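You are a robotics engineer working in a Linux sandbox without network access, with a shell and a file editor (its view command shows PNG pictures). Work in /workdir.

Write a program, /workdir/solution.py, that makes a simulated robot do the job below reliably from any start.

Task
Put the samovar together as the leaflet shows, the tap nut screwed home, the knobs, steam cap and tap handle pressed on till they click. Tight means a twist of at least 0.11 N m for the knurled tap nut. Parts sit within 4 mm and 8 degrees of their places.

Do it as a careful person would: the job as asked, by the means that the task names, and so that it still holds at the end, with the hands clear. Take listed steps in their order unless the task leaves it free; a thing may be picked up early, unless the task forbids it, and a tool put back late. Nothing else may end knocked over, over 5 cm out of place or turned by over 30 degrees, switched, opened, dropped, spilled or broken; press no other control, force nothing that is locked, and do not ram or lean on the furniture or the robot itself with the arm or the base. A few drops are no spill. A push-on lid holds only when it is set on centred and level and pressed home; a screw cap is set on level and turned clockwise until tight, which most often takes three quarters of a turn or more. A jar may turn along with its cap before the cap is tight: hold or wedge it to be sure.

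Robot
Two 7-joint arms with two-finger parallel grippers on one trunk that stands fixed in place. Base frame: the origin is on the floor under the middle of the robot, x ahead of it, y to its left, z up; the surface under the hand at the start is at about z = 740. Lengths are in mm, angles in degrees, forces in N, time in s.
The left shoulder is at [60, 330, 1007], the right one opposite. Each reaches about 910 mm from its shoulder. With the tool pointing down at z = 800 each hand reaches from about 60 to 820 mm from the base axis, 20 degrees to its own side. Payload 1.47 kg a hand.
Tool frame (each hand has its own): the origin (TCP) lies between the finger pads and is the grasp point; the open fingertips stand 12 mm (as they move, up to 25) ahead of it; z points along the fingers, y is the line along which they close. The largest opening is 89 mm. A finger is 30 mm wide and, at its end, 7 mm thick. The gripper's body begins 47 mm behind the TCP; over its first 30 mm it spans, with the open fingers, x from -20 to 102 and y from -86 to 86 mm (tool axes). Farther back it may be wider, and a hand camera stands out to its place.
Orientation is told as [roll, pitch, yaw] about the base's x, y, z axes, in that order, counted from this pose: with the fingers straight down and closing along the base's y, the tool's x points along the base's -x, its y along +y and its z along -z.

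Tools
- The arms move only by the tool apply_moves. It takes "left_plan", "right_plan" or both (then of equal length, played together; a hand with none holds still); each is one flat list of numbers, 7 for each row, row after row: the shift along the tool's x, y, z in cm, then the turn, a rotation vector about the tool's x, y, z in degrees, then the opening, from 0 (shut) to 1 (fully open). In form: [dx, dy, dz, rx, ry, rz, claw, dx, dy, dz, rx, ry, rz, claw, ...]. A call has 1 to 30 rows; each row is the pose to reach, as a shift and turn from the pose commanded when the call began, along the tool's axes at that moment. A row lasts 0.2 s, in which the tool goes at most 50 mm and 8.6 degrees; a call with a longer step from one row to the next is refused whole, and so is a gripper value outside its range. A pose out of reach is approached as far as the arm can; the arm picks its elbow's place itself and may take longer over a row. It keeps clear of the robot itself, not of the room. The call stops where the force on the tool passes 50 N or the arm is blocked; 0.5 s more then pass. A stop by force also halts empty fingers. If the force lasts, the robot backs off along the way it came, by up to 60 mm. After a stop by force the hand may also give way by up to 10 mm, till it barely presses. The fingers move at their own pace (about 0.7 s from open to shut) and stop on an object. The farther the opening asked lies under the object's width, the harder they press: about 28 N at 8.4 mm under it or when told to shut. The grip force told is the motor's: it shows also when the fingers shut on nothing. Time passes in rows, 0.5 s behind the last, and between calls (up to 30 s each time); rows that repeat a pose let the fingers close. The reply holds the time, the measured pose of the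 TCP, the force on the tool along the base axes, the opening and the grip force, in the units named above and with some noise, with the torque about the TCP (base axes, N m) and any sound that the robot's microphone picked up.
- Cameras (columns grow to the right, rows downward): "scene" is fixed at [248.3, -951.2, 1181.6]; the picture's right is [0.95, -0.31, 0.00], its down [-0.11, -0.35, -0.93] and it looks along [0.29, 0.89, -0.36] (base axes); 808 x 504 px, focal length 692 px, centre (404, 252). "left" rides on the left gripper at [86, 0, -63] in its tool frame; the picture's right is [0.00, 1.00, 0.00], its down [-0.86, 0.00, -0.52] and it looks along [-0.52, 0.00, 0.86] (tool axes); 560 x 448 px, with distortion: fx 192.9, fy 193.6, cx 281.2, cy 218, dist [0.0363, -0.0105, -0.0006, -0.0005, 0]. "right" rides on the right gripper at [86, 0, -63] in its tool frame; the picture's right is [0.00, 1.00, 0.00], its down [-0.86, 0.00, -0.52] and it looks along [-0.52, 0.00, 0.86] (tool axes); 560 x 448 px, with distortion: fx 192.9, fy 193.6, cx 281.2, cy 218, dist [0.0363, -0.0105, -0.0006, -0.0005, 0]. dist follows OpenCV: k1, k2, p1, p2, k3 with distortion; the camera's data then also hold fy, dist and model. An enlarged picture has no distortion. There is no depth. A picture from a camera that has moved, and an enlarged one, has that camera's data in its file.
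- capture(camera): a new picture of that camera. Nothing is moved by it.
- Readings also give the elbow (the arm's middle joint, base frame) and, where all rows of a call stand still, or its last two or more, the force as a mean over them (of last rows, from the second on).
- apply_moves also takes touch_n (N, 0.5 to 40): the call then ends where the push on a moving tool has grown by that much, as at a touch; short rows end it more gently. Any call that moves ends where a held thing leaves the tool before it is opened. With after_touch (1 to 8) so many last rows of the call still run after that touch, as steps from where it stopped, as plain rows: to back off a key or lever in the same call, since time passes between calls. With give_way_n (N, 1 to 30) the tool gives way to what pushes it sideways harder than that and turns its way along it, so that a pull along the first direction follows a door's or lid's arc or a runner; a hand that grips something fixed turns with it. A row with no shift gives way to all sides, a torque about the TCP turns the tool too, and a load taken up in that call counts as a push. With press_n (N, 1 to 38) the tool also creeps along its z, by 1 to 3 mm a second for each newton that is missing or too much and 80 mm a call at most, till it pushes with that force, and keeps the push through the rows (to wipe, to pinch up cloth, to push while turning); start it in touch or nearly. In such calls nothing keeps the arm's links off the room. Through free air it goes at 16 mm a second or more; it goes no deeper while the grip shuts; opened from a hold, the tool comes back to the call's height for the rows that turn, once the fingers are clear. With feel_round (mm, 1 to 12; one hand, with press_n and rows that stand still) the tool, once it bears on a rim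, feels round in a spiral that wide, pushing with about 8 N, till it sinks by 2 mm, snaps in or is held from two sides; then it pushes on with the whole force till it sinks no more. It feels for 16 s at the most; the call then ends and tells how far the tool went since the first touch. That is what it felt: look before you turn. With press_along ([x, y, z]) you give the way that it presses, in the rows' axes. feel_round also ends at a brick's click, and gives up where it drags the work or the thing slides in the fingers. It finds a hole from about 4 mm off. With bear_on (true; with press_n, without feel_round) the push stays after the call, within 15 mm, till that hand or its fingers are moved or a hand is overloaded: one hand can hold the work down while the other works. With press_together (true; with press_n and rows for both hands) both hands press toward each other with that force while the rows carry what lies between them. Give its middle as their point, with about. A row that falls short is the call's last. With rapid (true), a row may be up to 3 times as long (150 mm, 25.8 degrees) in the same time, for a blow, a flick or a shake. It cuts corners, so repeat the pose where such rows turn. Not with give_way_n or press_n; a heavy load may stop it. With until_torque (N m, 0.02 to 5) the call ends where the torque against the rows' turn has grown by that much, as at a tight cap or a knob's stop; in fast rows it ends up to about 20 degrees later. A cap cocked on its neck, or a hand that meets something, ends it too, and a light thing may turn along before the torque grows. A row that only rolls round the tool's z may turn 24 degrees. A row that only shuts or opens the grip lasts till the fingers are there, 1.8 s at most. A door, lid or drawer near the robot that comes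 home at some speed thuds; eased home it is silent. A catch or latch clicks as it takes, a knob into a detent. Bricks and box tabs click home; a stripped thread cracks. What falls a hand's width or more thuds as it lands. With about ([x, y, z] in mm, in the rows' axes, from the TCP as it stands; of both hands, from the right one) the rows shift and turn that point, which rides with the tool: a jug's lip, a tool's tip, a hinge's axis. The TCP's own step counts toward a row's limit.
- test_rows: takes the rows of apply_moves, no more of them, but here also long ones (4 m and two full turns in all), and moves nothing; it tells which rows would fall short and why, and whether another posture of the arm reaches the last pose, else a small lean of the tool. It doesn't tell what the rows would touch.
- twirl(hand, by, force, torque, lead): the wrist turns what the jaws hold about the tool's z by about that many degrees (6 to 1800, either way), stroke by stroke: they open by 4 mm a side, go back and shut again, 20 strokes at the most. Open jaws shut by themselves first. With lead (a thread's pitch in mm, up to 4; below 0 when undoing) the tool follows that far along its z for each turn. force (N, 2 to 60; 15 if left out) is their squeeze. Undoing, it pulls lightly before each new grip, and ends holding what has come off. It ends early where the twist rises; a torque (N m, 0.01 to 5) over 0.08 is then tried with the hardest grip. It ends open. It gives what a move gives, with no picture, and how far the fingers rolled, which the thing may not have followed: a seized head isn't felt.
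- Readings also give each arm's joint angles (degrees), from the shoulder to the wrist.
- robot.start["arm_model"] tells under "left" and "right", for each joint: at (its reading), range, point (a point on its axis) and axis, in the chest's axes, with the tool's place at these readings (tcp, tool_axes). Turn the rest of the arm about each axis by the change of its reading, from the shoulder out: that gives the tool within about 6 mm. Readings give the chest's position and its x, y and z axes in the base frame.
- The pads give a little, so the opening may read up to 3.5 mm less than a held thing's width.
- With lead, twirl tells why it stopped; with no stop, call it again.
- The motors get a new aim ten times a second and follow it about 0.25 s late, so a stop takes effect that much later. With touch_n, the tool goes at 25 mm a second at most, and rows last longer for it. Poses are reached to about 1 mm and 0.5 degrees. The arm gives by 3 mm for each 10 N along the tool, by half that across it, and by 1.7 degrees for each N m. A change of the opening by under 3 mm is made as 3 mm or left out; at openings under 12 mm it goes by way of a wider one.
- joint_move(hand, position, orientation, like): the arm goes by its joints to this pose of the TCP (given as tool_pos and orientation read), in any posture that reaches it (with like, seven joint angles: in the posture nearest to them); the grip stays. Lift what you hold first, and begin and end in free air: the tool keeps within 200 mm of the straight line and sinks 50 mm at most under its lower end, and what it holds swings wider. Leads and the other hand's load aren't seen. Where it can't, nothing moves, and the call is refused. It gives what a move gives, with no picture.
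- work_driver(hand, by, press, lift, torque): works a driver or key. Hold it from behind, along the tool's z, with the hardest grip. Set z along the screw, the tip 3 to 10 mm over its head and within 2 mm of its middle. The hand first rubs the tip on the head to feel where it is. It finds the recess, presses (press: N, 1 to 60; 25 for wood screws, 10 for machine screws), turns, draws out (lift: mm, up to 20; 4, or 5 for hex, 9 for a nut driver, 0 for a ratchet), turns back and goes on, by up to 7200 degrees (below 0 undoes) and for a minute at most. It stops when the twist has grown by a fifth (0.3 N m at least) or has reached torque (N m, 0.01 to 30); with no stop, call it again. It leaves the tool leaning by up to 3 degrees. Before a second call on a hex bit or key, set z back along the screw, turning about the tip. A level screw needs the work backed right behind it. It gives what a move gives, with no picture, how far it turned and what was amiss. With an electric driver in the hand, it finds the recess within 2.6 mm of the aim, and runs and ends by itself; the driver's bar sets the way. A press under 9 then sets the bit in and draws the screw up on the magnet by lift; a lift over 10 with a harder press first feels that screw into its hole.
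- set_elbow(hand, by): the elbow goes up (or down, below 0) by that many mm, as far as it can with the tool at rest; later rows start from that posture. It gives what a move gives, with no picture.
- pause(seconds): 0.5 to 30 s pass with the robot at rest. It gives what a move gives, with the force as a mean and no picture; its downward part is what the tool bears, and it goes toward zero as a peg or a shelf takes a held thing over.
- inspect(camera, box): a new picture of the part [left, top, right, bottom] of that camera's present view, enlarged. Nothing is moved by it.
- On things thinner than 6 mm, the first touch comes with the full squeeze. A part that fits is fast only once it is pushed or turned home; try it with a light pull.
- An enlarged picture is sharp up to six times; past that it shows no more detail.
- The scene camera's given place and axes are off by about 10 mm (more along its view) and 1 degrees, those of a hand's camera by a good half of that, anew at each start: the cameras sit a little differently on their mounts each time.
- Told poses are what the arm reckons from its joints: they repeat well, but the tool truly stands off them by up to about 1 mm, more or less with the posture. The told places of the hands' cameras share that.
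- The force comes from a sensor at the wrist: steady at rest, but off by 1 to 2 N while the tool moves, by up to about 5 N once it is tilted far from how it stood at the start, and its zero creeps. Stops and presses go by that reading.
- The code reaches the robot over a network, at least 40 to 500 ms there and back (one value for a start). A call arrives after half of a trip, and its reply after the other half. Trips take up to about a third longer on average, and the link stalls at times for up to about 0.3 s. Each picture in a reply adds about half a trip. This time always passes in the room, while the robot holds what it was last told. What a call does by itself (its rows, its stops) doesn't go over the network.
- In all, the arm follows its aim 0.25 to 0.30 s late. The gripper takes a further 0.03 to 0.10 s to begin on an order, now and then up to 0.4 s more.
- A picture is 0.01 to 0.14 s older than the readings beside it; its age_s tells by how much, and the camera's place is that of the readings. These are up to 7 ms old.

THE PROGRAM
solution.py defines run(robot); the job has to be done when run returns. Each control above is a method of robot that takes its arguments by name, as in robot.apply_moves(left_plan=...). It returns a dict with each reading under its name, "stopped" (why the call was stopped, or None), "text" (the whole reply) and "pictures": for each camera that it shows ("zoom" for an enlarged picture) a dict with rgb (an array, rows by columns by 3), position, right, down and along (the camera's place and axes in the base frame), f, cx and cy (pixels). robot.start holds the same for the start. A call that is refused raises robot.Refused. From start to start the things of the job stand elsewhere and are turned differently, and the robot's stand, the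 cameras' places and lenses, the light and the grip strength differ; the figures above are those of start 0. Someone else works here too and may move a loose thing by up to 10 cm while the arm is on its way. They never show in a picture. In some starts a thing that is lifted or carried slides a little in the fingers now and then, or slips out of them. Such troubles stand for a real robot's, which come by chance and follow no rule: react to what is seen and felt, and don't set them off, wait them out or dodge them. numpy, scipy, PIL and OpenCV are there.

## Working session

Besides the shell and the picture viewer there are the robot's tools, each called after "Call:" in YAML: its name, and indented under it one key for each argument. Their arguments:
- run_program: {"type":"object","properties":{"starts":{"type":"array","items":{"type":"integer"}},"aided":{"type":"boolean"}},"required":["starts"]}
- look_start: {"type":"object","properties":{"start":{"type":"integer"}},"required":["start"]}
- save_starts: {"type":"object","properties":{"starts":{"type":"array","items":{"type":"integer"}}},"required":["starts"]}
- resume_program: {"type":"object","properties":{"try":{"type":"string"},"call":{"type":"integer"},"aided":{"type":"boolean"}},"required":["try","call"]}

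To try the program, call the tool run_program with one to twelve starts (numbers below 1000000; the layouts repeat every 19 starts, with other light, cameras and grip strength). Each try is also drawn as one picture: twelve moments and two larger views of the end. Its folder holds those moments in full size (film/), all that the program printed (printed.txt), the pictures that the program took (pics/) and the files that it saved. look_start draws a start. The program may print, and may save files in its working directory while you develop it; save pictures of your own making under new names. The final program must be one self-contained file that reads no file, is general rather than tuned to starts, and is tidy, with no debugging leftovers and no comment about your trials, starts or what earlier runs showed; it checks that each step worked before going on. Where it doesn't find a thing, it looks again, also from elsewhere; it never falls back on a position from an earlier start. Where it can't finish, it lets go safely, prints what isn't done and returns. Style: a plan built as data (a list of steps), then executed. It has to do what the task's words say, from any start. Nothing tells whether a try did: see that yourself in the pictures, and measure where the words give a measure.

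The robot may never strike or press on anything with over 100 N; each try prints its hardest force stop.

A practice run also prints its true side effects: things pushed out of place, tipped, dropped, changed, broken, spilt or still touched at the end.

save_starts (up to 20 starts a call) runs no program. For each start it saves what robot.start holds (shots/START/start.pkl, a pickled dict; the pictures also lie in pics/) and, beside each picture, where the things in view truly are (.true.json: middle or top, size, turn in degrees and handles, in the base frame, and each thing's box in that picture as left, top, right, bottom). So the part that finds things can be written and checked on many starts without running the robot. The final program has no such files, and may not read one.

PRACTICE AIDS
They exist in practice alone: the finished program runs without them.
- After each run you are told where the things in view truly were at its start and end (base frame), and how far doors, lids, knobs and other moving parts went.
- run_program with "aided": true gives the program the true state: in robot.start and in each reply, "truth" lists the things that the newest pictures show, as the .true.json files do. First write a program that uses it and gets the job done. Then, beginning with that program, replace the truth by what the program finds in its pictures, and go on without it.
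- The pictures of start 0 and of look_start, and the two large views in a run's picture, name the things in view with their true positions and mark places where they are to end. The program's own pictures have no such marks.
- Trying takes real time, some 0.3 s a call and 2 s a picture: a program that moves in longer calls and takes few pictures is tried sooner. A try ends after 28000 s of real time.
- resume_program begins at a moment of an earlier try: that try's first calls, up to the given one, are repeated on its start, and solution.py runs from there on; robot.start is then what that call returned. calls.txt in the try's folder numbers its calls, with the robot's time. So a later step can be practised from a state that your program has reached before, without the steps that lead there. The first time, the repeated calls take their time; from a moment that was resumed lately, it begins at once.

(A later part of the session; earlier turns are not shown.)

```bash
cd /workdir; cat src/g_bench.py
```

```text
# ---------------------------------------------------------------- the bench: what is where

FAINT, GLIMPSED, FOUND, CONFIRMED, PLAIN, CERTAIN = 0.18, 0.33, 0.42, 0.5, 0.7, 0.8
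LARGE_PARTS = ("lid", "teapot", "fire tube", "crown")
SURVEY = ((130, 0, 340, 90), (50, 25, 320, -110), (-40, 20, 320, 110), (-125, 12, 320, -110))
WOOD = np.array([195.0, 152.0, 113.0])
LEAFLET_SLOPE, LEAFLET_DEPTH = 1.9, 140.0


class Bench:
    """What the robot knows of the table, and how its hands get about over it."""

    def __init__(self, robot):
        self.hands = [Hand(robot, "left"), Hand(robot, "right")]
        names = sorted(["body"] + [step.part for step in PLAN], key=lambda name: -SHAPES[name].radius)
        self.things = [Thing(name, SHAPES[name], seated=name == "body") for name in names]
        self.body = self.things[0]
        self.fittings = Thing("fittings", FITTINGS)
        self.trays = []
        self.fixtures = [rod(hand.shoulder - 280 * EZ, hand.shoulder + 60 * EZ, 75, PALE).skin(15.0)[0]
                         for hand in self.hands]
        self.bumps, self.doubtful = [], []
        self.parked = set()

    def known(self, *but):
        return [thing for thing in (*self.things, self.fittings)
                if thing.frame is not None and not thing.astray and thing not in but]

    def seated(self, name):
        return next(thing for thing in self.things if thing.seated and thing.name == name)

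    def forget_mishaps(self):
        self.bumps, self.doubtful = [], []
        for hand in self.hands:
            hand.shunned.clear()

    def stack(self, base):
        """A seated thing, and all that sits on it."""
        names = {step.part for step in PLAN if step.on == base.name}
        return [base] + [above for thing in self.things if thing.seated and thing.name in names
                         for above in self.stack(thing)]

    def move_stack(self, base, motion):
        for thing in self.stack(base):
            thing.frame = motion @ thing.frame

    def floor(self, points):
        return TABLE_Z + TRAY_FLOOR * np.any([beyond_tray(tray, points) < 0 for tray in self.trays], axis=0)

    def under(self, thing):
        return np.r_[thing.centre[:2], self.floor(thing.centre)]

    def ground(self, thing):
        """Put a loose thing that was seen about at the height of the tray or table right on it."""
        lies, axis = HOLDS[thing.name].lies if thing.name in HOLDS else 0.0, thing.frame[:3, 2]
        if thing.lean < 2.5:
            thing.frame = turned(thing.frame, thing.centre, swing(axis, EZ))
        elif abs(thing.lean - lies) < 2.5:
            thing.frame = pose(thing.centre, turn(EZ, heading(axis) + 90) @ turn(EX, lies)) @ pose(-thing.shape.centre)
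        height = (thing.cloud[:, 2] - self.floor(thing.centre)).min()
        if -3.5 < height < (5.0 if self.with_room(thing, [thing.frame]) else 2.0 * (round(thing.lean) in (0, lies))):
            thing.frame = shifted(thing.frame, -height * EZ)

    def perched(self, thing):
        """Whether an upright thing stands on another one, or leans on it."""
        return thing.lean < 45 and (thing.lean > 6 or thing.cloud[:, 2].min() > self.floor(thing.centre) + 1)

    def cloud(self, *but):
        return np.vstack(self.fixtures + self.bumps + self.doubtful + [thing.cloud for thing in self.known(*but)])

    def free_spots(self, thing, near):
        """Places with room for the thing to stand, on the trays or on the table between them; best first."""
        spots = np.vstack([carry(tray, grid(110, 22)) for tray in (*self.trays, np.mean(self.trays, axis=0))])
        spots[:, 2] = self.floor(spots)
        room = KDTree(self.cloud(thing)[:, :2]).query(spots[:, :2])[0]
        need, wish = (max(38.0, np.linalg.norm(outline[:, :2], axis=1).max() + 10)
                      for outline in (thing.shape.cloud, thing.cloud - thing.centre))
        chosen = []
        for k in np.argsort(np.linalg.norm((spots - near)[:, :2], axis=1) / 8 - np.minimum(room, wish + 15)):
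            if room[k] > need and all(np.linalg.norm(spots[k] - spot) > 60 for spot in chosen):
                chosen.append(spots[k])
        return chosen

    def with_room(self, thing, frames):
        """Those of the poses in which the thing, seen from above, is clear of all else."""
        cloud, middle = self.cloud(thing)[:, :2], thing.at(frames[0]).centre[:2]
        around = KDTree(cloud[np.linalg.norm(cloud - middle, axis=1) < thing.shape.radius + 10])
        return [frame for frame in frames if around.query(thing.at(frame).cloud[:, :2])[0].min() > 6]

    def nearest_hand(self, point):
        return min(self.hands, key=lambda hand: np.linalg.norm(hand.shoulder - point) + 60 * (hand in self.parked))

    def working_hand(self):
        return min(self.hands, key=lambda hand: hand in self.parked)

    def travel(self, hand, goal, margin=10.0, opening=FULL_OPENING):
        """Take the hand to the goal, once the other hand is out of the way."""
        for other in self.hands:
            if other is not hand:
                self.park(other)
        if hand.wound_up and not hand.held:
            self.unwind(hand)
        self.parked.discard(hand)
        self.cross(hand, goal, margin, opening)

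    def cross(self, hand, goal, margin, opening=FULL_OPENING):
        """Go up, over all that stands or may have been put near the way, and feel the way down.

        Empty fingers go to the opening on the way.
        """
        if hand.caught:
            raise Trouble(f"the {hand.side} hand is caught")
        widths = [hand.width] if hand.held else np.linspace(hand.width, opening, 3)
        boxes, cloud = np.vstack([hand_boxes(width) for width in widths]), self.cloud(hand.held)
        load = (carry(hand.hold, hand.held.shape.cloud) if hand.held
                else np.vstack([corners for width in widths for corners in hand_boxes(width)[:2]]))
        boxes = np.vstack([boxes, [[load.min(0), load.max(0)]]])
        tops = [(thing.centre, 170, thing.cloud[:, 2].max()) for thing in self.known(hand.held) if not thing.seated]
        if self.body in self.known() and np.linalg.norm((goal - hand.tool)[:2, 3]) > 130:
            tops.append((self.body.centre, 250, self.body.cloud[:, 2].max()))
        way, heights = hand.way_to(goal), []
        for tool in way:
            top = max([TABLE_Z + TRAY_RIM_Z]
                      + [z for at, near, z in tops if np.linalg.norm((at - tool[:3, 3])[:2]) < near])
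            lift = needed_lift(tool, boxes, cloud, margin, top + margin - lowest(tool, boxes))
            heights.append(max(tool[2, 3] + lift, hand.least_height(tool)))
        heights = np.max([heights, [*heights[1:], goal[2, 3]], [way[0][2, 3], *heights[:-1]]], axis=0)
        if not hand.held:
            heights = np.maximum(heights, [tool[2, 3] for tool in way])
        heights = np.minimum(np.maximum.accumulate(heights), np.maximum.accumulate(heights[::-1])[::-1])
        raised = [shifted(tool, (height - tool[2, 3]) * EZ) for tool, height in zip(way, heights)]
        if heights[0] > way[0][2, 3] + 1:
            hand.go(raised[0], near=40.0, rest=0)
        if not hand.held:
            hand.opening = opening
        hand.go(*raised[1:], near=40.0 if heights[-1] > goal[2, 3] + 1 else margin - 7)
        if heights[-1] > goal[2, 3] + 1:
            hand.go(goal, near=margin - 7, touch_n=8.0)

    def park(self, hand):
        if hand not in self.parked:
            wrist = np.clip(hand.wrist_angle(hand.tool), -120, 120)
            rotation = turn(EZ, hand.sign * 30 + 180 - wrist) @ FINGERS_DOWN
            self.cross(hand, pose(hand.shoulder + [270, hand.sign * 155, 70], rotation), 25.0)
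            self.parked.add(hand)

    def unwind(self, hand):
        with suppress(Trouble):
            self.park(hand)
        with suppress(hand.robot.Refused):
            hand.unwind()

    def visit(self, hand, point, *how):
        """Take the camera to a viewpoint of that point, or as near over it as there is room."""
        tool = hand.viewpoint(point, *how)
        lift = needed_lift(tool, hand_boxes(FULL_OPENING), self.cloud(hand.held), 24.0, 0.0)
        self.travel(hand, shifted(tool, lift * EZ), 24.0)

    def round_trip(self, hand, point, distance):
        """Visit three viewpoints round the point, yielding at each."""
        for wrist in np.array([110, 0, -110]) * (1 if hand.wrist_angle(hand.tool) > 0 else -1):
            self.visit(hand, point, distance, wrist)
            yield

    def find_tray(self, hand):
        for ahead, aside in ((390, -30), (500, -30), (300, 60)):
            near = np.r_[hand.shoulder[:2] + [ahead, hand.sign * aside], TABLE_Z]
            self.visit(hand, near, 420, hand.sign * 135)
            view = View(hand.picture((0, 0, 560, 448)), hand.mount, hand.width)
            table = view.colours(near + grid(280, 10) + [90, -50 * hand.sign, 0])
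            wood = table[np.argsort(table[:, 2] / table[:, 0])][len(table) // 8:len(table) // 2]
            hand.mount.balance = WOOD / np.median(wood, axis=0)
            middle, _ = tray_region(view, near)
            if middle is not None:
                return np.r_[middle, TABLE_Z]
        raise Trouble(f"no tray is to be seen on the {hand.side}")

    def survey(self, hand):
        """Look at this hand's tray from all round; find its camera's true place, and the things."""
        middle, views = self.find_tray(hand), []
        for wrist, pitch, distance, aside in SURVEY:
            self.visit(hand, middle, distance, hand.sign * wrist, pitch, hand.sign * aside)
            views.append(hand.look_round())
        tray = fit_tray(views, middle[:2])
        if tray is None:
            raise Trouble(f"the tray on the {hand.side} could not be measured")
        self.trays.append(tray)
        ground = carry(tray, grid(200, 4))
        beyond = beyond_tray(tray, ground)
        self.fixtures.append(ground[np.abs(beyond + 3) < 3] + TRAY_RIM_Z * EZ)
        hand.mount.balance = WOOD / np.median(np.vstack([view.colours(ground[beyond > 10]) for view in views]), axis=0)
        if hand.sign < 0:
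            self.fittings.frame = tray @ pose(FITTINGS_AT)
            self.find_leaflet(tray, views)
        parts = [thing for thing in self.things[1:] if (thing.name in LARGE_PARTS) == (hand.sign > 0)]
        standing = [thing for thing in parts
                    if not HOLDS[thing.name].lies and self.locate(thing, views, tray[:3, 3], 240)]
        for thing in standing:
            thing.frame[2, 3] = self.floor(thing.centre)
        fit(standing, views, [3, 3, 0.1, 0.1, 0.1, 3], self.known(), reaches=(2.5, 1.5, 1, 1), mount=hand.mount)
        for thing in parts:
            if thing in standing or self.locate(thing, views, tray[:3, 3], 240):
                self.ground(thing)

    def find_leaflet(self, tray, views):
        """Keep clear of the leaflet, which leans away from the pale edge beyond the tray."""
        ground = carry(tray, grid(360, 6) + [525, 0, 0])
        seen = np.array([view.sees(ground, ()) for view in views])
        pale = np.array([view.colour_distance(ground, PALE) == 0 for view in views])
        paper = ((pale | ~seen).all(0) & seen.any(0)).reshape(121, 121).astype(np.uint8)
        count, patches, sizes, _ = cv2.connectedComponentsWithStats(paper)
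        for k in range(1, count):
            rows, columns = np.nonzero(patches == k)
            if sizes[k, cv2.CC_STAT_AREA] > 60 and np.abs(columns[rows < 50] - 60).min(initial=60) < 25:
                depth = 6.0 * np.maximum.accumulate(patches == k).cumsum(0).ravel()
                sheet = ground + np.outer(depth, LEAFLET_SLOPE * EZ)
                self.fixtures.append(sheet[(depth > 0) & (depth < LEAFLET_DEPTH)])

    def locate(self, thing, views, middle, half, least=FOUND):
        """Search the views for the thing, resting its usual way; tells whether it is found."""
        tilts = [turn(EX, HOLDS[thing.name].lies if thing.name in HOLDS else 0)]
        others = [other for other in self.known(thing) if not (thing.seated and other.seated)]
        found = search(thing, views, tilts, middle, half, self.floor, others)
        if found and found[0][0] > least:
            thing.frame, thing.astray = found[0][1], False
            return True
        return False

    def samovar(self):
        return as_one(*self.stack(self.body))

    def see_seated(self, base, views, play):
        """Bring the samovar's place up to date by a thing of it, and that thing's turn; tells whether it is seen."""
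        group = self.stack(base) if base.name == "lid" else [base]
        seen, spread = as_one(*group), [2.0, 2.0, 0.01, 0.01, 0.01, 0.01 + play / 4]
        if settle(seen, views, spread, self.known(*group), half=4.0, turns=yaws(play, 1)) < GLIMPSED:
            return False
        self.move_stack(self.body, pose((seen.frame - base.frame)[:3, 3]))
        self.move_stack(base, seen.frame @ inverse(base.frame))
        return True

    def see_samovar(self, views, least=GLIMPSED):
        """Bring the samovar's place up to date; tells whether the views show it about where it was."""
        samovar, spread = self.samovar(), [2, 2, 0.01, 0.01, 0.01, 1]
        loose = [thing for thing in self.known() if not thing.seated]
        if samovar.frame is None or settle(samovar, views, spread, loose, half=6.0, turns=yaws(4, 1)) < least:
            return False
        self.move_stack(self.body, samovar.frame @ inverse(self.body.frame))
        return True

    def locate_samovar(self, views, middle):
        """Search the views for the samovar round a point; tells whether it is found, and which side its tap is on."""
        samovar = self.samovar()
        if not self.locate(samovar, views, middle, 160):
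            return False
        tap = Shape(*[lathe for lathe in samovar.shape.lathes if lathe.drawn and lathe.frame[1, 3] < -60])
        sides = [(likeness(Thing("tap", tap, frame), views, [samovar.at(frame)]) or 0.0, frame)
                 for frame in (samovar.frame, samovar.frame @ pose(rotation=turn(EZ, 180)))]
        score, samovar.frame = max(sides, key=lambda side: side[0])
        if score < GLIMPSED:
            return False
        self.ground(samovar)
        self.body.frame = samovar.frame if self.body.frame is None else self.body.frame
        self.move_stack(self.body, samovar.frame @ inverse(self.body.frame))
        return True

    def find_body(self):
        """Find the samovar between the trays, and measure it and its lid's turn in views that hold all of it."""
        between = np.mean([tray[:3, 3] for tray in self.trays], axis=0) + 60 * EX
        middle = between if self.body.frame is None else self.body.frame[:3, 3]
        hand, views = self.nearest_hand(middle), []
        for _ in self.round_trip(hand, middle + self.samovar().shape.centre, 330):
            views.append(hand.look_round())
            if len(views) > 1 and (self.see_samovar(views, CONFIRMED) or self.locate_samovar(views, middle)):
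                for lid in (thing for thing in self.stack(self.body) if thing.name == "lid"):
                    self.see_seated(lid, views, 40)
                return
        raise Trouble("the samovar's body is not to be seen")

    def readings(self, thing, views):
        """Likenesses and poses of the thing in close views: as it is thought to be, propped up, or toppled."""
        others = self.known(thing)
        turns = [np.eye(3)] + [turn(axis, angle) for axis in (EX, EY, EZ) for angle in (-14, -7, 7, 14)]
        for lift in (0, 4, 8, 13):
            seen = thing.at(shifted(thing.frame, lift * EZ))
            for _ in range(2):
                score = settle(seen, views, ANY_WAY, others, half=5.0, turns=turns)
                if seen.cloud[:, 2].min() > TABLE_Z + 40 or exposed(seen, views, others):
                    yield score, seen.frame
        for tilt in resting_ways(thing.shape):
            yield from search(thing, views, [tilt], thing.centre, 20, self.floor, others)

    def study(self, thing, hand):
        """Look at the thing closely from three sides; tells whether it is there."""
        views = [hand.look_at(thing.cloud, 14.0)
                 for _ in self.round_trip(hand, thing.centre, 140 + thing.shape.radius)]
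        score, frame = 0.0, None
        for rival in self.readings(thing, views):
            score, frame = max((score, frame), rival, key=lambda reading: reading[0])
            if score > CERTAIN:
                break
        others = self.known(thing)
        if score < CONFIRMED or score < CERTAIN and shows_through(thing.at(frame), views, others) > FOUND:
            return False
        flipped = thing.at(frame @ thing.shape.end_for_end)
        thing.frame = flipped.frame if (likeness(flipped, views, others) or 0) > score + 0.03 else frame
        if HOLDS[thing.name].symmetry == 360:
            settle(thing, views, ANY_WAY, others, half=0.7, turns=yaws(180, 1.5, thing.frame[:3, 2]))
        thing.astray, self.doubtful = False, []
        self.ground(thing)
        return True

    def review(self, views, lost):
        """Note where a lost thing has pushed others to; gives all things that the views don't speak against."""
        missing = [lost]
        for thing in self.known(lost, self.fittings):
            if not thing.seated and (likeness(thing, views, self.known(lost)) or 1.0) < GLIMPSED:
                if self.locate(thing, views, thing.centre, 80, PLAIN):
                    self.ground(thing)
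                else:
                    missing.append(thing)
        return self.known(*missing)

    def on_table(self, point):
        """Whether the point lies between the table's edge and the leaflet."""
        fixtures = np.vstack(self.fixtures)
        leaflet = KDTree(fixtures[fixtures[:, 2] > TABLE_Z + TRAY_RIM_Z + 1, :2])
        return point[0] > self.trays[0][0, 3] - 250 and leaflet.query(point[:2])[0] > 5

    def sightings(self, thing, middle, half):
        """Look round a place from three sides: the likenesses and poses of what may be the thing."""
        middle = np.r_[middle[:2], TABLE_Z]
        hand = self.nearest_hand(middle)
        views = [hand.look_round() for _ in self.round_trip(hand, middle, half + 120)]
        others = self.review(views, thing)
        usual, *rare = sorted(resting_ways(thing.shape),
                              key=lambda tilt: abs(angle_between(tilt[2], EZ) - HOLDS[thing.name].lies))
        for tilts in ([usual], rare):
            for score, frame in search(thing, views, tilts, middle, half, self.floor, others)[:3]:
                if score > GLIMPSED and self.on_table(thing.at(frame).centre):
                    yield score, frame

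    def confirm(self, thing, frame):
        """Whether a close look shows the thing about at that pose."""
        thing.frame, thing.astray = frame, False
        thing.astray = not self.study(thing, self.nearest_hand(thing.centre))
        return not thing.astray

    def search_round(self, thing, *places):
        """Search the places in turn, leaving doubtful sightings till last; tells whether the thing is found."""
        doubtful = []
        for middle, half in places:
            for score, frame in self.sightings(thing, middle, half):
                if score < PLAIN:
                    doubtful.append((score, frame))
                elif self.confirm(thing, frame):
                    return True
        return any(self.confirm(thing, frame) for _, frame in sorted(doubtful, key=lambda seen: -seen[0])[:4])

    def look_for(self, thing):
        """Search for a thing that is not where it was: near there first, then over the trays and between."""
        places = [(tray[:3, 3], 240) for tray in self.trays[::1 if thing.name in LARGE_PARTS else -1]]
        places.insert(1, ((places[0][0] + places[1][0]) / 2, 240))
        if thing.frame is not None:
            places.insert(0, (thing.centre, 160))
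        if not self.search_round(thing, *places):
            thing.frame, thing.astray = None, False
            raise Trouble(f"the {thing.name} is not to be seen")
```

```bash
cd /workdir; cat src/h_grasp.py src/f_plan.py
```

```text
# ---------------------------------------------------------------- choosing a grasp

LARGEST_TURN = 95.0
EASY, AWKWARD = 5.5, 8.0

# Choices, each led by its cost: how far the tool leans; how much wider the fingers open, how much higher they grip.
LEANS = ((0, 0), (2, 10), (3.6, 18), (5, 25), (6.4, 32))
TURNING_LEANS = ((0, 35), (0, 60), (0.5, 33), (0.5, 62), (0.5, 38), (0.5, 57), (1, 45), (1, 20))
SQUEEZES = ((0, 20, 0), (1.2, 10, 0), (2.5, 14, 3), (4.5, 9, 3), (7, 5, 0), (9, 5, 3))


@dataclass
class Transfer:
    """A way to take a thing from a source to a goal.  grasp is the tool's pose in the thing's frame."""
    cost: float
    hand: Hand
    thing: Thing
    grasp: np.ndarray
    width: float
    opening: float
    source: np.ndarray
    goal: np.ndarray


class Surroundings:
    """What stands round a place, and what it costs a hand to come straight down there."""

    def __init__(self, bench, thing, place, above=-np.inf):
        cloud = bench.cloud(thing)
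        self.cloud = cloud[(np.linalg.norm(cloud[:, :2] - place[:2], axis=1) < 380) & (cloud[:, 2] > above)]
        self.floor, self.costs = bench.floor(place), {}

    def cost(self, hand, tool, opening, hover=20.0):
        key = hand, opening, tuple(np.rint(tool[:3].ravel() * 50))
        if key not in self.costs:
            strain = max(hand.strain(tool), hand.strain(shifted(tool, hover * EZ)))
            self.costs[key] = strain if strain == np.inf else strain + self.crowding(hand, tool, opening)
        return self.costs[key]

    def crowding(self, hand, tool, opening):
        wrist = local(tool, hand.wrist(tool))
        boxes = np.vstack([hand_boxes(opening), [[wrist - 50, wrist + 50]]])
        if tool[2, 2] < -0.45 and lowest(tool, boxes) > self.floor - 0.5:
            for margin, penalty in ((12.0, 0), (6.0, 0.7), (3.0, 2), (1.0, 5)):
                if needed_lift(tool, boxes, self.cloud, margin, 0.0) <= 0:
                    return penalty + angle_between(tool[:3, 2], -EZ) / 30 + 12 * abs(tool[2, 1])
        return np.inf


def lets_shut(tool, opening, width, cloud):
    """Whether none of the points lies where the pads pass as they shut."""
    x, y, z = np.abs(local(tool, cloud) - (tip_ahead(width) - 19) * EZ).T
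    return not np.any((x < 16) & (y > width / 2 + 1.5) & (y < opening / 2 + 2) & (z < 19.5))


def standing_grasps(thing, lean):
    """The ways to take an upright thing with the tool leaning so much: cost, grasp and width."""
    hold = HOLDS[thing.name]
    for pitch, azimuth in product(sorted({-lean, lean}), range(0, 360, 180 if hold.symmetry == 180 else ROUND)):
        rotation = turn(EZ, azimuth) @ turn(EY, pitch) @ FINGERS_DOWN
        rim = np.sign(pitch) * min(8.0, lean / 3) * (hold.high - hold.low < 13)
        tips = (hold.low + (14 - abs(rim)) * np.sin(np.radians(lean))) * EZ + rim * rotation[:, 0]
        yield 0.0, pose(tips - tip_ahead(hold.width) * rotation[:, 2], rotation), hold.width


def lying_grasps(thing, lean, goal, drop):
    """The ways to take a lying thing, as deep between the pads as floor and rails allow, here and at the goal.

    The goal is `drop` above the floor.  If it is high up, it is a seat, and the less exact ways cost more.
    """
    hold, (across, deep) = HOLDS[thing.name], (grid(14, 0.5) + [0, 14, 0]).T[:2]
    ways = list(hold.lying or [(0, (hold.low + hold.high) / 2, 0, hold.width, 0)])
    if hold.symmetry == ROUND and thing.shape.height < FULL_OPENING - 10:
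        ways += [(3, thing.shape.height / 2, beside, thing.shape.height, 90) for beside in (-2, 2, -11, 11)]
    ways = [way for way in ways if lean <= 18 or not way[0]]
    for (cost, along, beside, width, yaw), pitch, flip in product(ways, sorted({-lean, lean}), (0, 180)):
        level = thing.frame[:3, :3].T @ turn(EZ, heading(thing.frame[:3, 2]))
        rotation = level @ turn(EZ, yaw + flip) @ turn(EY, pitch) @ FINGERS_DOWN
        tips = along * EZ + np.c_[across, deep] @ rotation.T[[0, 2]]
        depth = np.minimum(np.minimum(15 - np.abs(across), deep), 7) - (np.abs(across) + deep) / 100
        depth[across * np.sign(beside) < abs(beside)] = 0
        for up, room in ((thing.frame[2, :3], -RAIL_Z * (thing.name == "grip")), (goal[2, :3], drop * (drop < 60))):
            depth[tips @ up - 15.5 * abs(up @ rotation[:, 0]) < (thing.shape.cloud @ up).min() + 0.6 - room] = 0
        grasp = pose(tips[depth.argmax()] - tip_ahead(width) * rotation[:, 2], rotation)
        if depth.max() > 1.5 and lets_shut(grasp, FULL_OPENING, width + 1, thing.shape.cloud):
            yield cost * (1.0 if drop < 60 else 2.2) + 3 * max(0.0, 2.5 - depth.max()), grasp, width


def best_put(there, hand, grasp, width, goals, wrist, hover):
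    """The cheapest of the goals for a hand with that grasp, and its cost."""
    costs = [there.cost(hand, goal @ grasp, min(width + 10, FULL_OPENING), hover) for goal in goals]
    costs = [cost if cost == np.inf else cost + abs(hand.wrist_angle(goal @ grasp) - wrist) / 150
             for cost, goal in zip(costs, goals)]
    return min(costs), goals[int(np.argmin(costs))]


def round_goal(bench, thing, goal):
    return Surroundings(bench, thing, thing.at(goal).centre, thing.at(goal).cloud[:, 2].min() + 4)


def plan_transfer(bench, thing, goals, hover=20.0, limit=np.inf):
    """The cheapest way to take the thing from where it is to one of the goals; None if all cost over the limit."""
    if HOLDS[thing.name].symmetry == ROUND and thing.lean > 20:
        thing.frame = thing.frame @ pose(rotation=turn(EZ, heading(thing.frame[2, :3]) - 90))
    goals = goals()
    if not goals:
        return None
    here, there = Surroundings(bench, thing, thing.centre), round_goal(bench, thing, goals[0])
    upright, best = thing.lean < 45, None
    turning = not upright and abs(thing.at(goals[0]).lean - thing.lean) > 30
    leans = TURNING_LEANS if turning else LEANS
    drop = max(0.0, thing.at(goals[0]).cloud[:, 2].min() - there.floor)
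    grasps = {lean: list(standing_grasps(thing, lean) if upright else lying_grasps(thing, lean, goals[0], drop))
              for _, lean in leans}
    for (squeeze, spare, higher), (slant, lean), hand in product(SQUEEZES, leans, bench.hands):
        for rank, grasp, width in () if turning and higher else grasps[lean]:
            rank += squeeze + slant + 0.5 * (hand in bench.parked)
            if rank < limit:
                grasp, opening = shifted(grasp, higher * thing.frame[2, :3]), min(width + spare, FULL_OPENING)
                cost = rank + here.cost(hand, thing.frame @ grasp, opening)
                if cost < limit and lets_shut(thing.frame @ grasp, opening, width, here.cloud):
                    wrist = hand.wrist_angle(thing.frame @ grasp)
                    put, goal = best_put(there, hand, grasp, width, goals, wrist, hover)
                    cost += put + abs(wrist - hand.wrist_angle(hand.tool)) / 300
                    if cost < limit:
                        best, limit = Transfer(cost, hand, thing, grasp, width, opening, thing.frame, goal), cost
    return best


def lies_wrong(thing, seat):
    return abs(thing.lean - thing.at(seat).lean) > 45


def plan_advance(bench, thing, seat, hover, spots=4, limit=np.inf):
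    """The transfer to the seat or, for a thing that lies, the one that stands it up on the tray; or None."""
    if not lies_wrong(thing, seat):
        return plan_transfer(bench, thing, lambda: seatings(thing, seat), hover, limit)
    best, frame, drop = None, thing.frame, np.clip(26 - thing.shape.height, 0, 10) * EZ
    tips_any_way = thing.lean > 165 and HOLDS[thing.name].symmetry == ROUND
    sources = restings(thing, bench.under(thing), thing.lean - 178)[::3] if tips_any_way else [frame]
    for spot, source in product([bench.under(thing), *bench.free_spots(thing, thing.centre)[:spots]], sources):
        thing.frame = source
        best = plan_transfer(bench, thing, lambda: bench.with_room(thing, restings(thing, spot + drop, LARGEST_TURN)),
                             limit=best.cost if best else limit) or best
    thing.frame = frame
    return best


def plan_detour(bench, thing, seat, hover, direct):
    """A move to a free spot from which the thing is got on more easily; else the direct transfer."""
    best, worst_leg = direct, direct.cost - 2.5 if direct else np.inf
    alike = HOLDS[thing.name].symmetry == ROUND and not 20 < thing.lean < 170
    for spot in bench.free_spots(thing, (2 * thing.centre + seat[:3, 3]) / 3)[:14]:
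        for turns in [slice(None)] if alike else [slice(k, k + 1) for k in range(0, 360 // ROUND, 2)]:
            first = worst_leg > EASY and plan_transfer(
                bench, thing, lambda: bench.with_room(thing, restings(thing, spot)[turns]), limit=worst_leg)
            if first:
                frame, thing.frame = thing.frame, first.goal
                second = plan_advance(bench, thing, seat, hover, spots=0, limit=worst_leg)
                thing.frame = frame
                if second:
                    best, worst_leg = first, max(first.cost, second.cost) - 0.5
    return best


def plan_aside(bench, thing, spots):
    """A move that puts the thing level on the first of the spots that it can be taken to, or None."""
    raised = 45 * (thing.lean < 45)
    for spot in spots:
        transfer = plan_transfer(bench, thing, lambda: bench.with_room(thing, restings(thing, spot, raised)))
        if transfer:
            return transfer
    return None


def plan_clearing(bench, thing):
    """A move that takes a close neighbour away from the thing, or None."""
    def gap(other):
        return np.linalg.norm((other.cloud - thing.centre)[:, :2], axis=1).min() - other.shape.height / 2

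    for other in sorted(bench.known(thing, bench.fittings), key=gap):
        spots = bench.free_spots(other, other.centre) if gap(other) < 80 and not other.seated else ()
        transfer = plan_aside(bench, other, [spot for spot in spots if np.linalg.norm(spot - thing.centre) > 180])
        if transfer:
            return transfer
    return None


def like(thing, frame):
    """The frame; for a round thing, spun about its axis to be as like the thing's own as can be."""
    if HOLDS[thing.name].symmetry != ROUND:
        return frame
    return pose(frame[:3, 3], swing(thing.frame[:3, 2], frame[:3, 2]) @ thing.frame[:3, :3])


def seatings(thing, seat):
    """All poses in which the thing fills that seat."""
    flips = [pose()] + [thing.shape.end_for_end] * (thing.name == "grip")
    return [seat @ flip @ pose(rotation=turn(EZ, angle))
            for flip in flips for angle in range(0, 360, HOLDS[thing.name].symmetry)]


def restings(thing, spot, raised=0.0):
    """Poses of the thing on a spot, turned all round, with its axis raised by up to that many degrees."""
    axis = unit(np.cross(thing.frame[:3, 2], EZ)) if thing.lean < 179 else thing.frame[:3, 0]
    tipped = thing.at(turned(thing.frame, thing.centre, turn(axis, min(raised, thing.lean))))
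    frame = shifted(tipped.frame, spot - np.r_[tipped.centre[:2], tipped.cloud[:, 2].min()])
    return [turned(frame, spot, turn(EZ, yaw)) for yaw in range(0, 360, ROUND)]


def plan_work(bench, thing, height, opening, sweep=0):
    """A hand, and its pose with the fingertips at that height on a seated part, free to turn clockwise."""
    tips = carry(thing.frame, height * EZ)
    there, best = Surroundings(bench, thing, tips, tips[2]), (np.inf, None, None)
    for (rank, lean), hand, side in product(LEANS, bench.hands, (-1, 1)):
        for azimuth in range(0, 360, 10) if rank < best[0] else ():
            slant = turn(EY, side * lean) @ FINGERS_DOWN
            grasp = pose(6 * np.sin(np.radians(lean)) * EZ - tip_ahead(opening) * slant[:, 2], slant)
            tools = [pose(tips, bench.body.frame[:3, :3] @ turn(EZ, azimuth - angle)) @ grasp
                     for angle in range(0, sweep + 1, 10)]
            cost = (rank + np.mean([there.cost(hand, tool, opening) for tool in tools]) + 2 * (hand in bench.parked)
                    + abs(hand.wrist_angle(tools[0]) - hand.wrist_angle(hand.tool)) / (300 + 10 * sweep))
            if cost < best[0]:
                best = cost, hand, tools[0]
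    if best[1] is None:
        raise Trouble(f"no hand can work on the {thing.name}")
    return best[1:]


# ---------------------------------------------------------------- the plan

ROUND = 15


@dataclass(frozen=True)
class Hold:
    """How a kind of part is gripped: across `width`, between the heights `low` and `high` on it.

    It looks the same after a turn by `symmetry`, and leans by `lies` when it rests on its tray.
    `lying` lists the ways to take it then, each as a cost, the pads' place along its axis, their least
    shift aside from it, the width between them and their turn from the axis.
    """
    width: float
    low: float
    high: float
    symmetry: int = ROUND
    lies: float = 0.0
    lying: tuple = ()


HOLDS = {
    "drip bowl": Hold(58, 18, 27, lying=((0, 16, 0, 57, 0),)),
    "tap cone": Hold(10, 26, 46),
    "tap nut": Hold(27, 1.5, 12),
    "tap handle": Hold(5.7, 20, 34, symmetry=180, lies=103,
                       lying=((0, 27, 0, 31.5, 0), (2, 19, 0, 31.5, 0), (2, 35, 0, 31.5, 0), (3, -5, 0, 17, 0))),
    "grip": Hold(18, 31, 31, lies=90, lying=((0, 31, 0, 18, 0), (2, 19, 0, 18, 0), (2, 43, 0, 18, 0))),
    "fire tube": Hold(42, 115, 140, lying=((0, 127, 0, 42, 0), (0.1, 70, 0, 42, 0), (1, 13, 0, 42, 0))),
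    "basket": Hold(12.8, 63.5, 74, lying=((0, 69, 0, 12.8, 0), (0, 28, 0, 35, 0))),
    "lid": Hold(52, 17, 30, symmetry=360),
    "steam cap": Hold(17, 1.5, 10, lying=((0, 7, 0, 17, 0), (0, 3, 0, 17, 0))),
    "knob": Hold(20, 5, 20, lying=((0, 15, 0, 20, 0), (0, 12, 0, 20, 0))),
    "crown": Hold(76, 20, 42, lying=((0, 31, 0, 74.5, 0), (0, 6, 0, 50, 0))),
    "teapot": Hold(54, 59, 70, symmetry=360, lying=((0, 70, 0, 54, 0), (0, 74, 0, 54, 0))),
    "strainer": Hold(53, 37, 45, lying=((0, 41, 0, 53, 0), (0, 18, 0, 42.5, 0))),
    "teapot lid": Hold(16.5, 15.5, 29, lying=((0, 7, 0, 52, 0),)),
}


@dataclass(frozen=True, eq=False)
class Step:
    """One part put in its place.

    seat is the part's place in the frame of the thing that it goes `on`.  The part comes down from
    `hover` mm above its seat, after a level move from `slide` if something hangs over the seat.
    A part that hides its seat is held `aside` for the look.  It comes to rest `loose` mm above its
    seat, and has gone in once it is within `slack` mm of that.  One that would swing between the pads
    is pushed only lightly till it is down to where its seat `guides` it.  `then` names the work that follows.
    """
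    part: str
    on: str
    seat: np.ndarray
    hover: float
    then: tuple = ()
    loose: float = 0.0
    slide: tuple = (0, 0, 0)
    aside: float = 0.0
    slack: float = 3.0
    guides: float = np.inf


ALONG_Y = turn(EX, -90)
PLAN = [
    Step("drip bowl", "body", pose(RING_AT + 5.8 * EZ), 7.5, slide=(0, -24, 0), slack=4),
    Step("tap cone", "body", pose(TAP_AT + 66 * EZ), 34),
    Step("tap nut", "tap cone", pose(14 * EZ), 47, then=("screw",), loose=6, slack=2),
    Step("tap handle", "tap cone", pose(35 * EZ), 25, then=("click",), loose=1.5),
    Step("grip", "body", pose((-FORK_X, -31, FORK_Z), ALONG_Y), 22, slack=5),
    Step("grip", "body", pose((FORK_X, -31, FORK_Z), ALONG_Y), 22, slack=5),
    Step("fire tube", "body", pose(52 * EZ), 20),
    Step("basket", "fire tube", pose(78 * EZ), 76, guides=56),
    Step("lid", "body", pose(144 * EZ), 70, aside=95),
    Step("steam cap", "lid", pose((0, VENT_Y, BOSS_Z)), 21, then=("click",), loose=1),
    Step("knob", "lid", pose((-PIN_X, 0, BOSS_Z)), 21, then=("click",), loose=1),
    Step("knob", "lid", pose((PIN_X, 0, BOSS_Z)), 21, then=("click", "straighten"), loose=1),
    Step("crown", "fire tube", pose(128 * EZ), 40),
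    Step("teapot", "crown", pose(32 * EZ), 20, aside=70),
    Step("strainer", "teapot", pose(34 * EZ), 50),
    Step("teapot lid", "strainer", pose(38 * EZ), 26, then=("centre",)),
]
```

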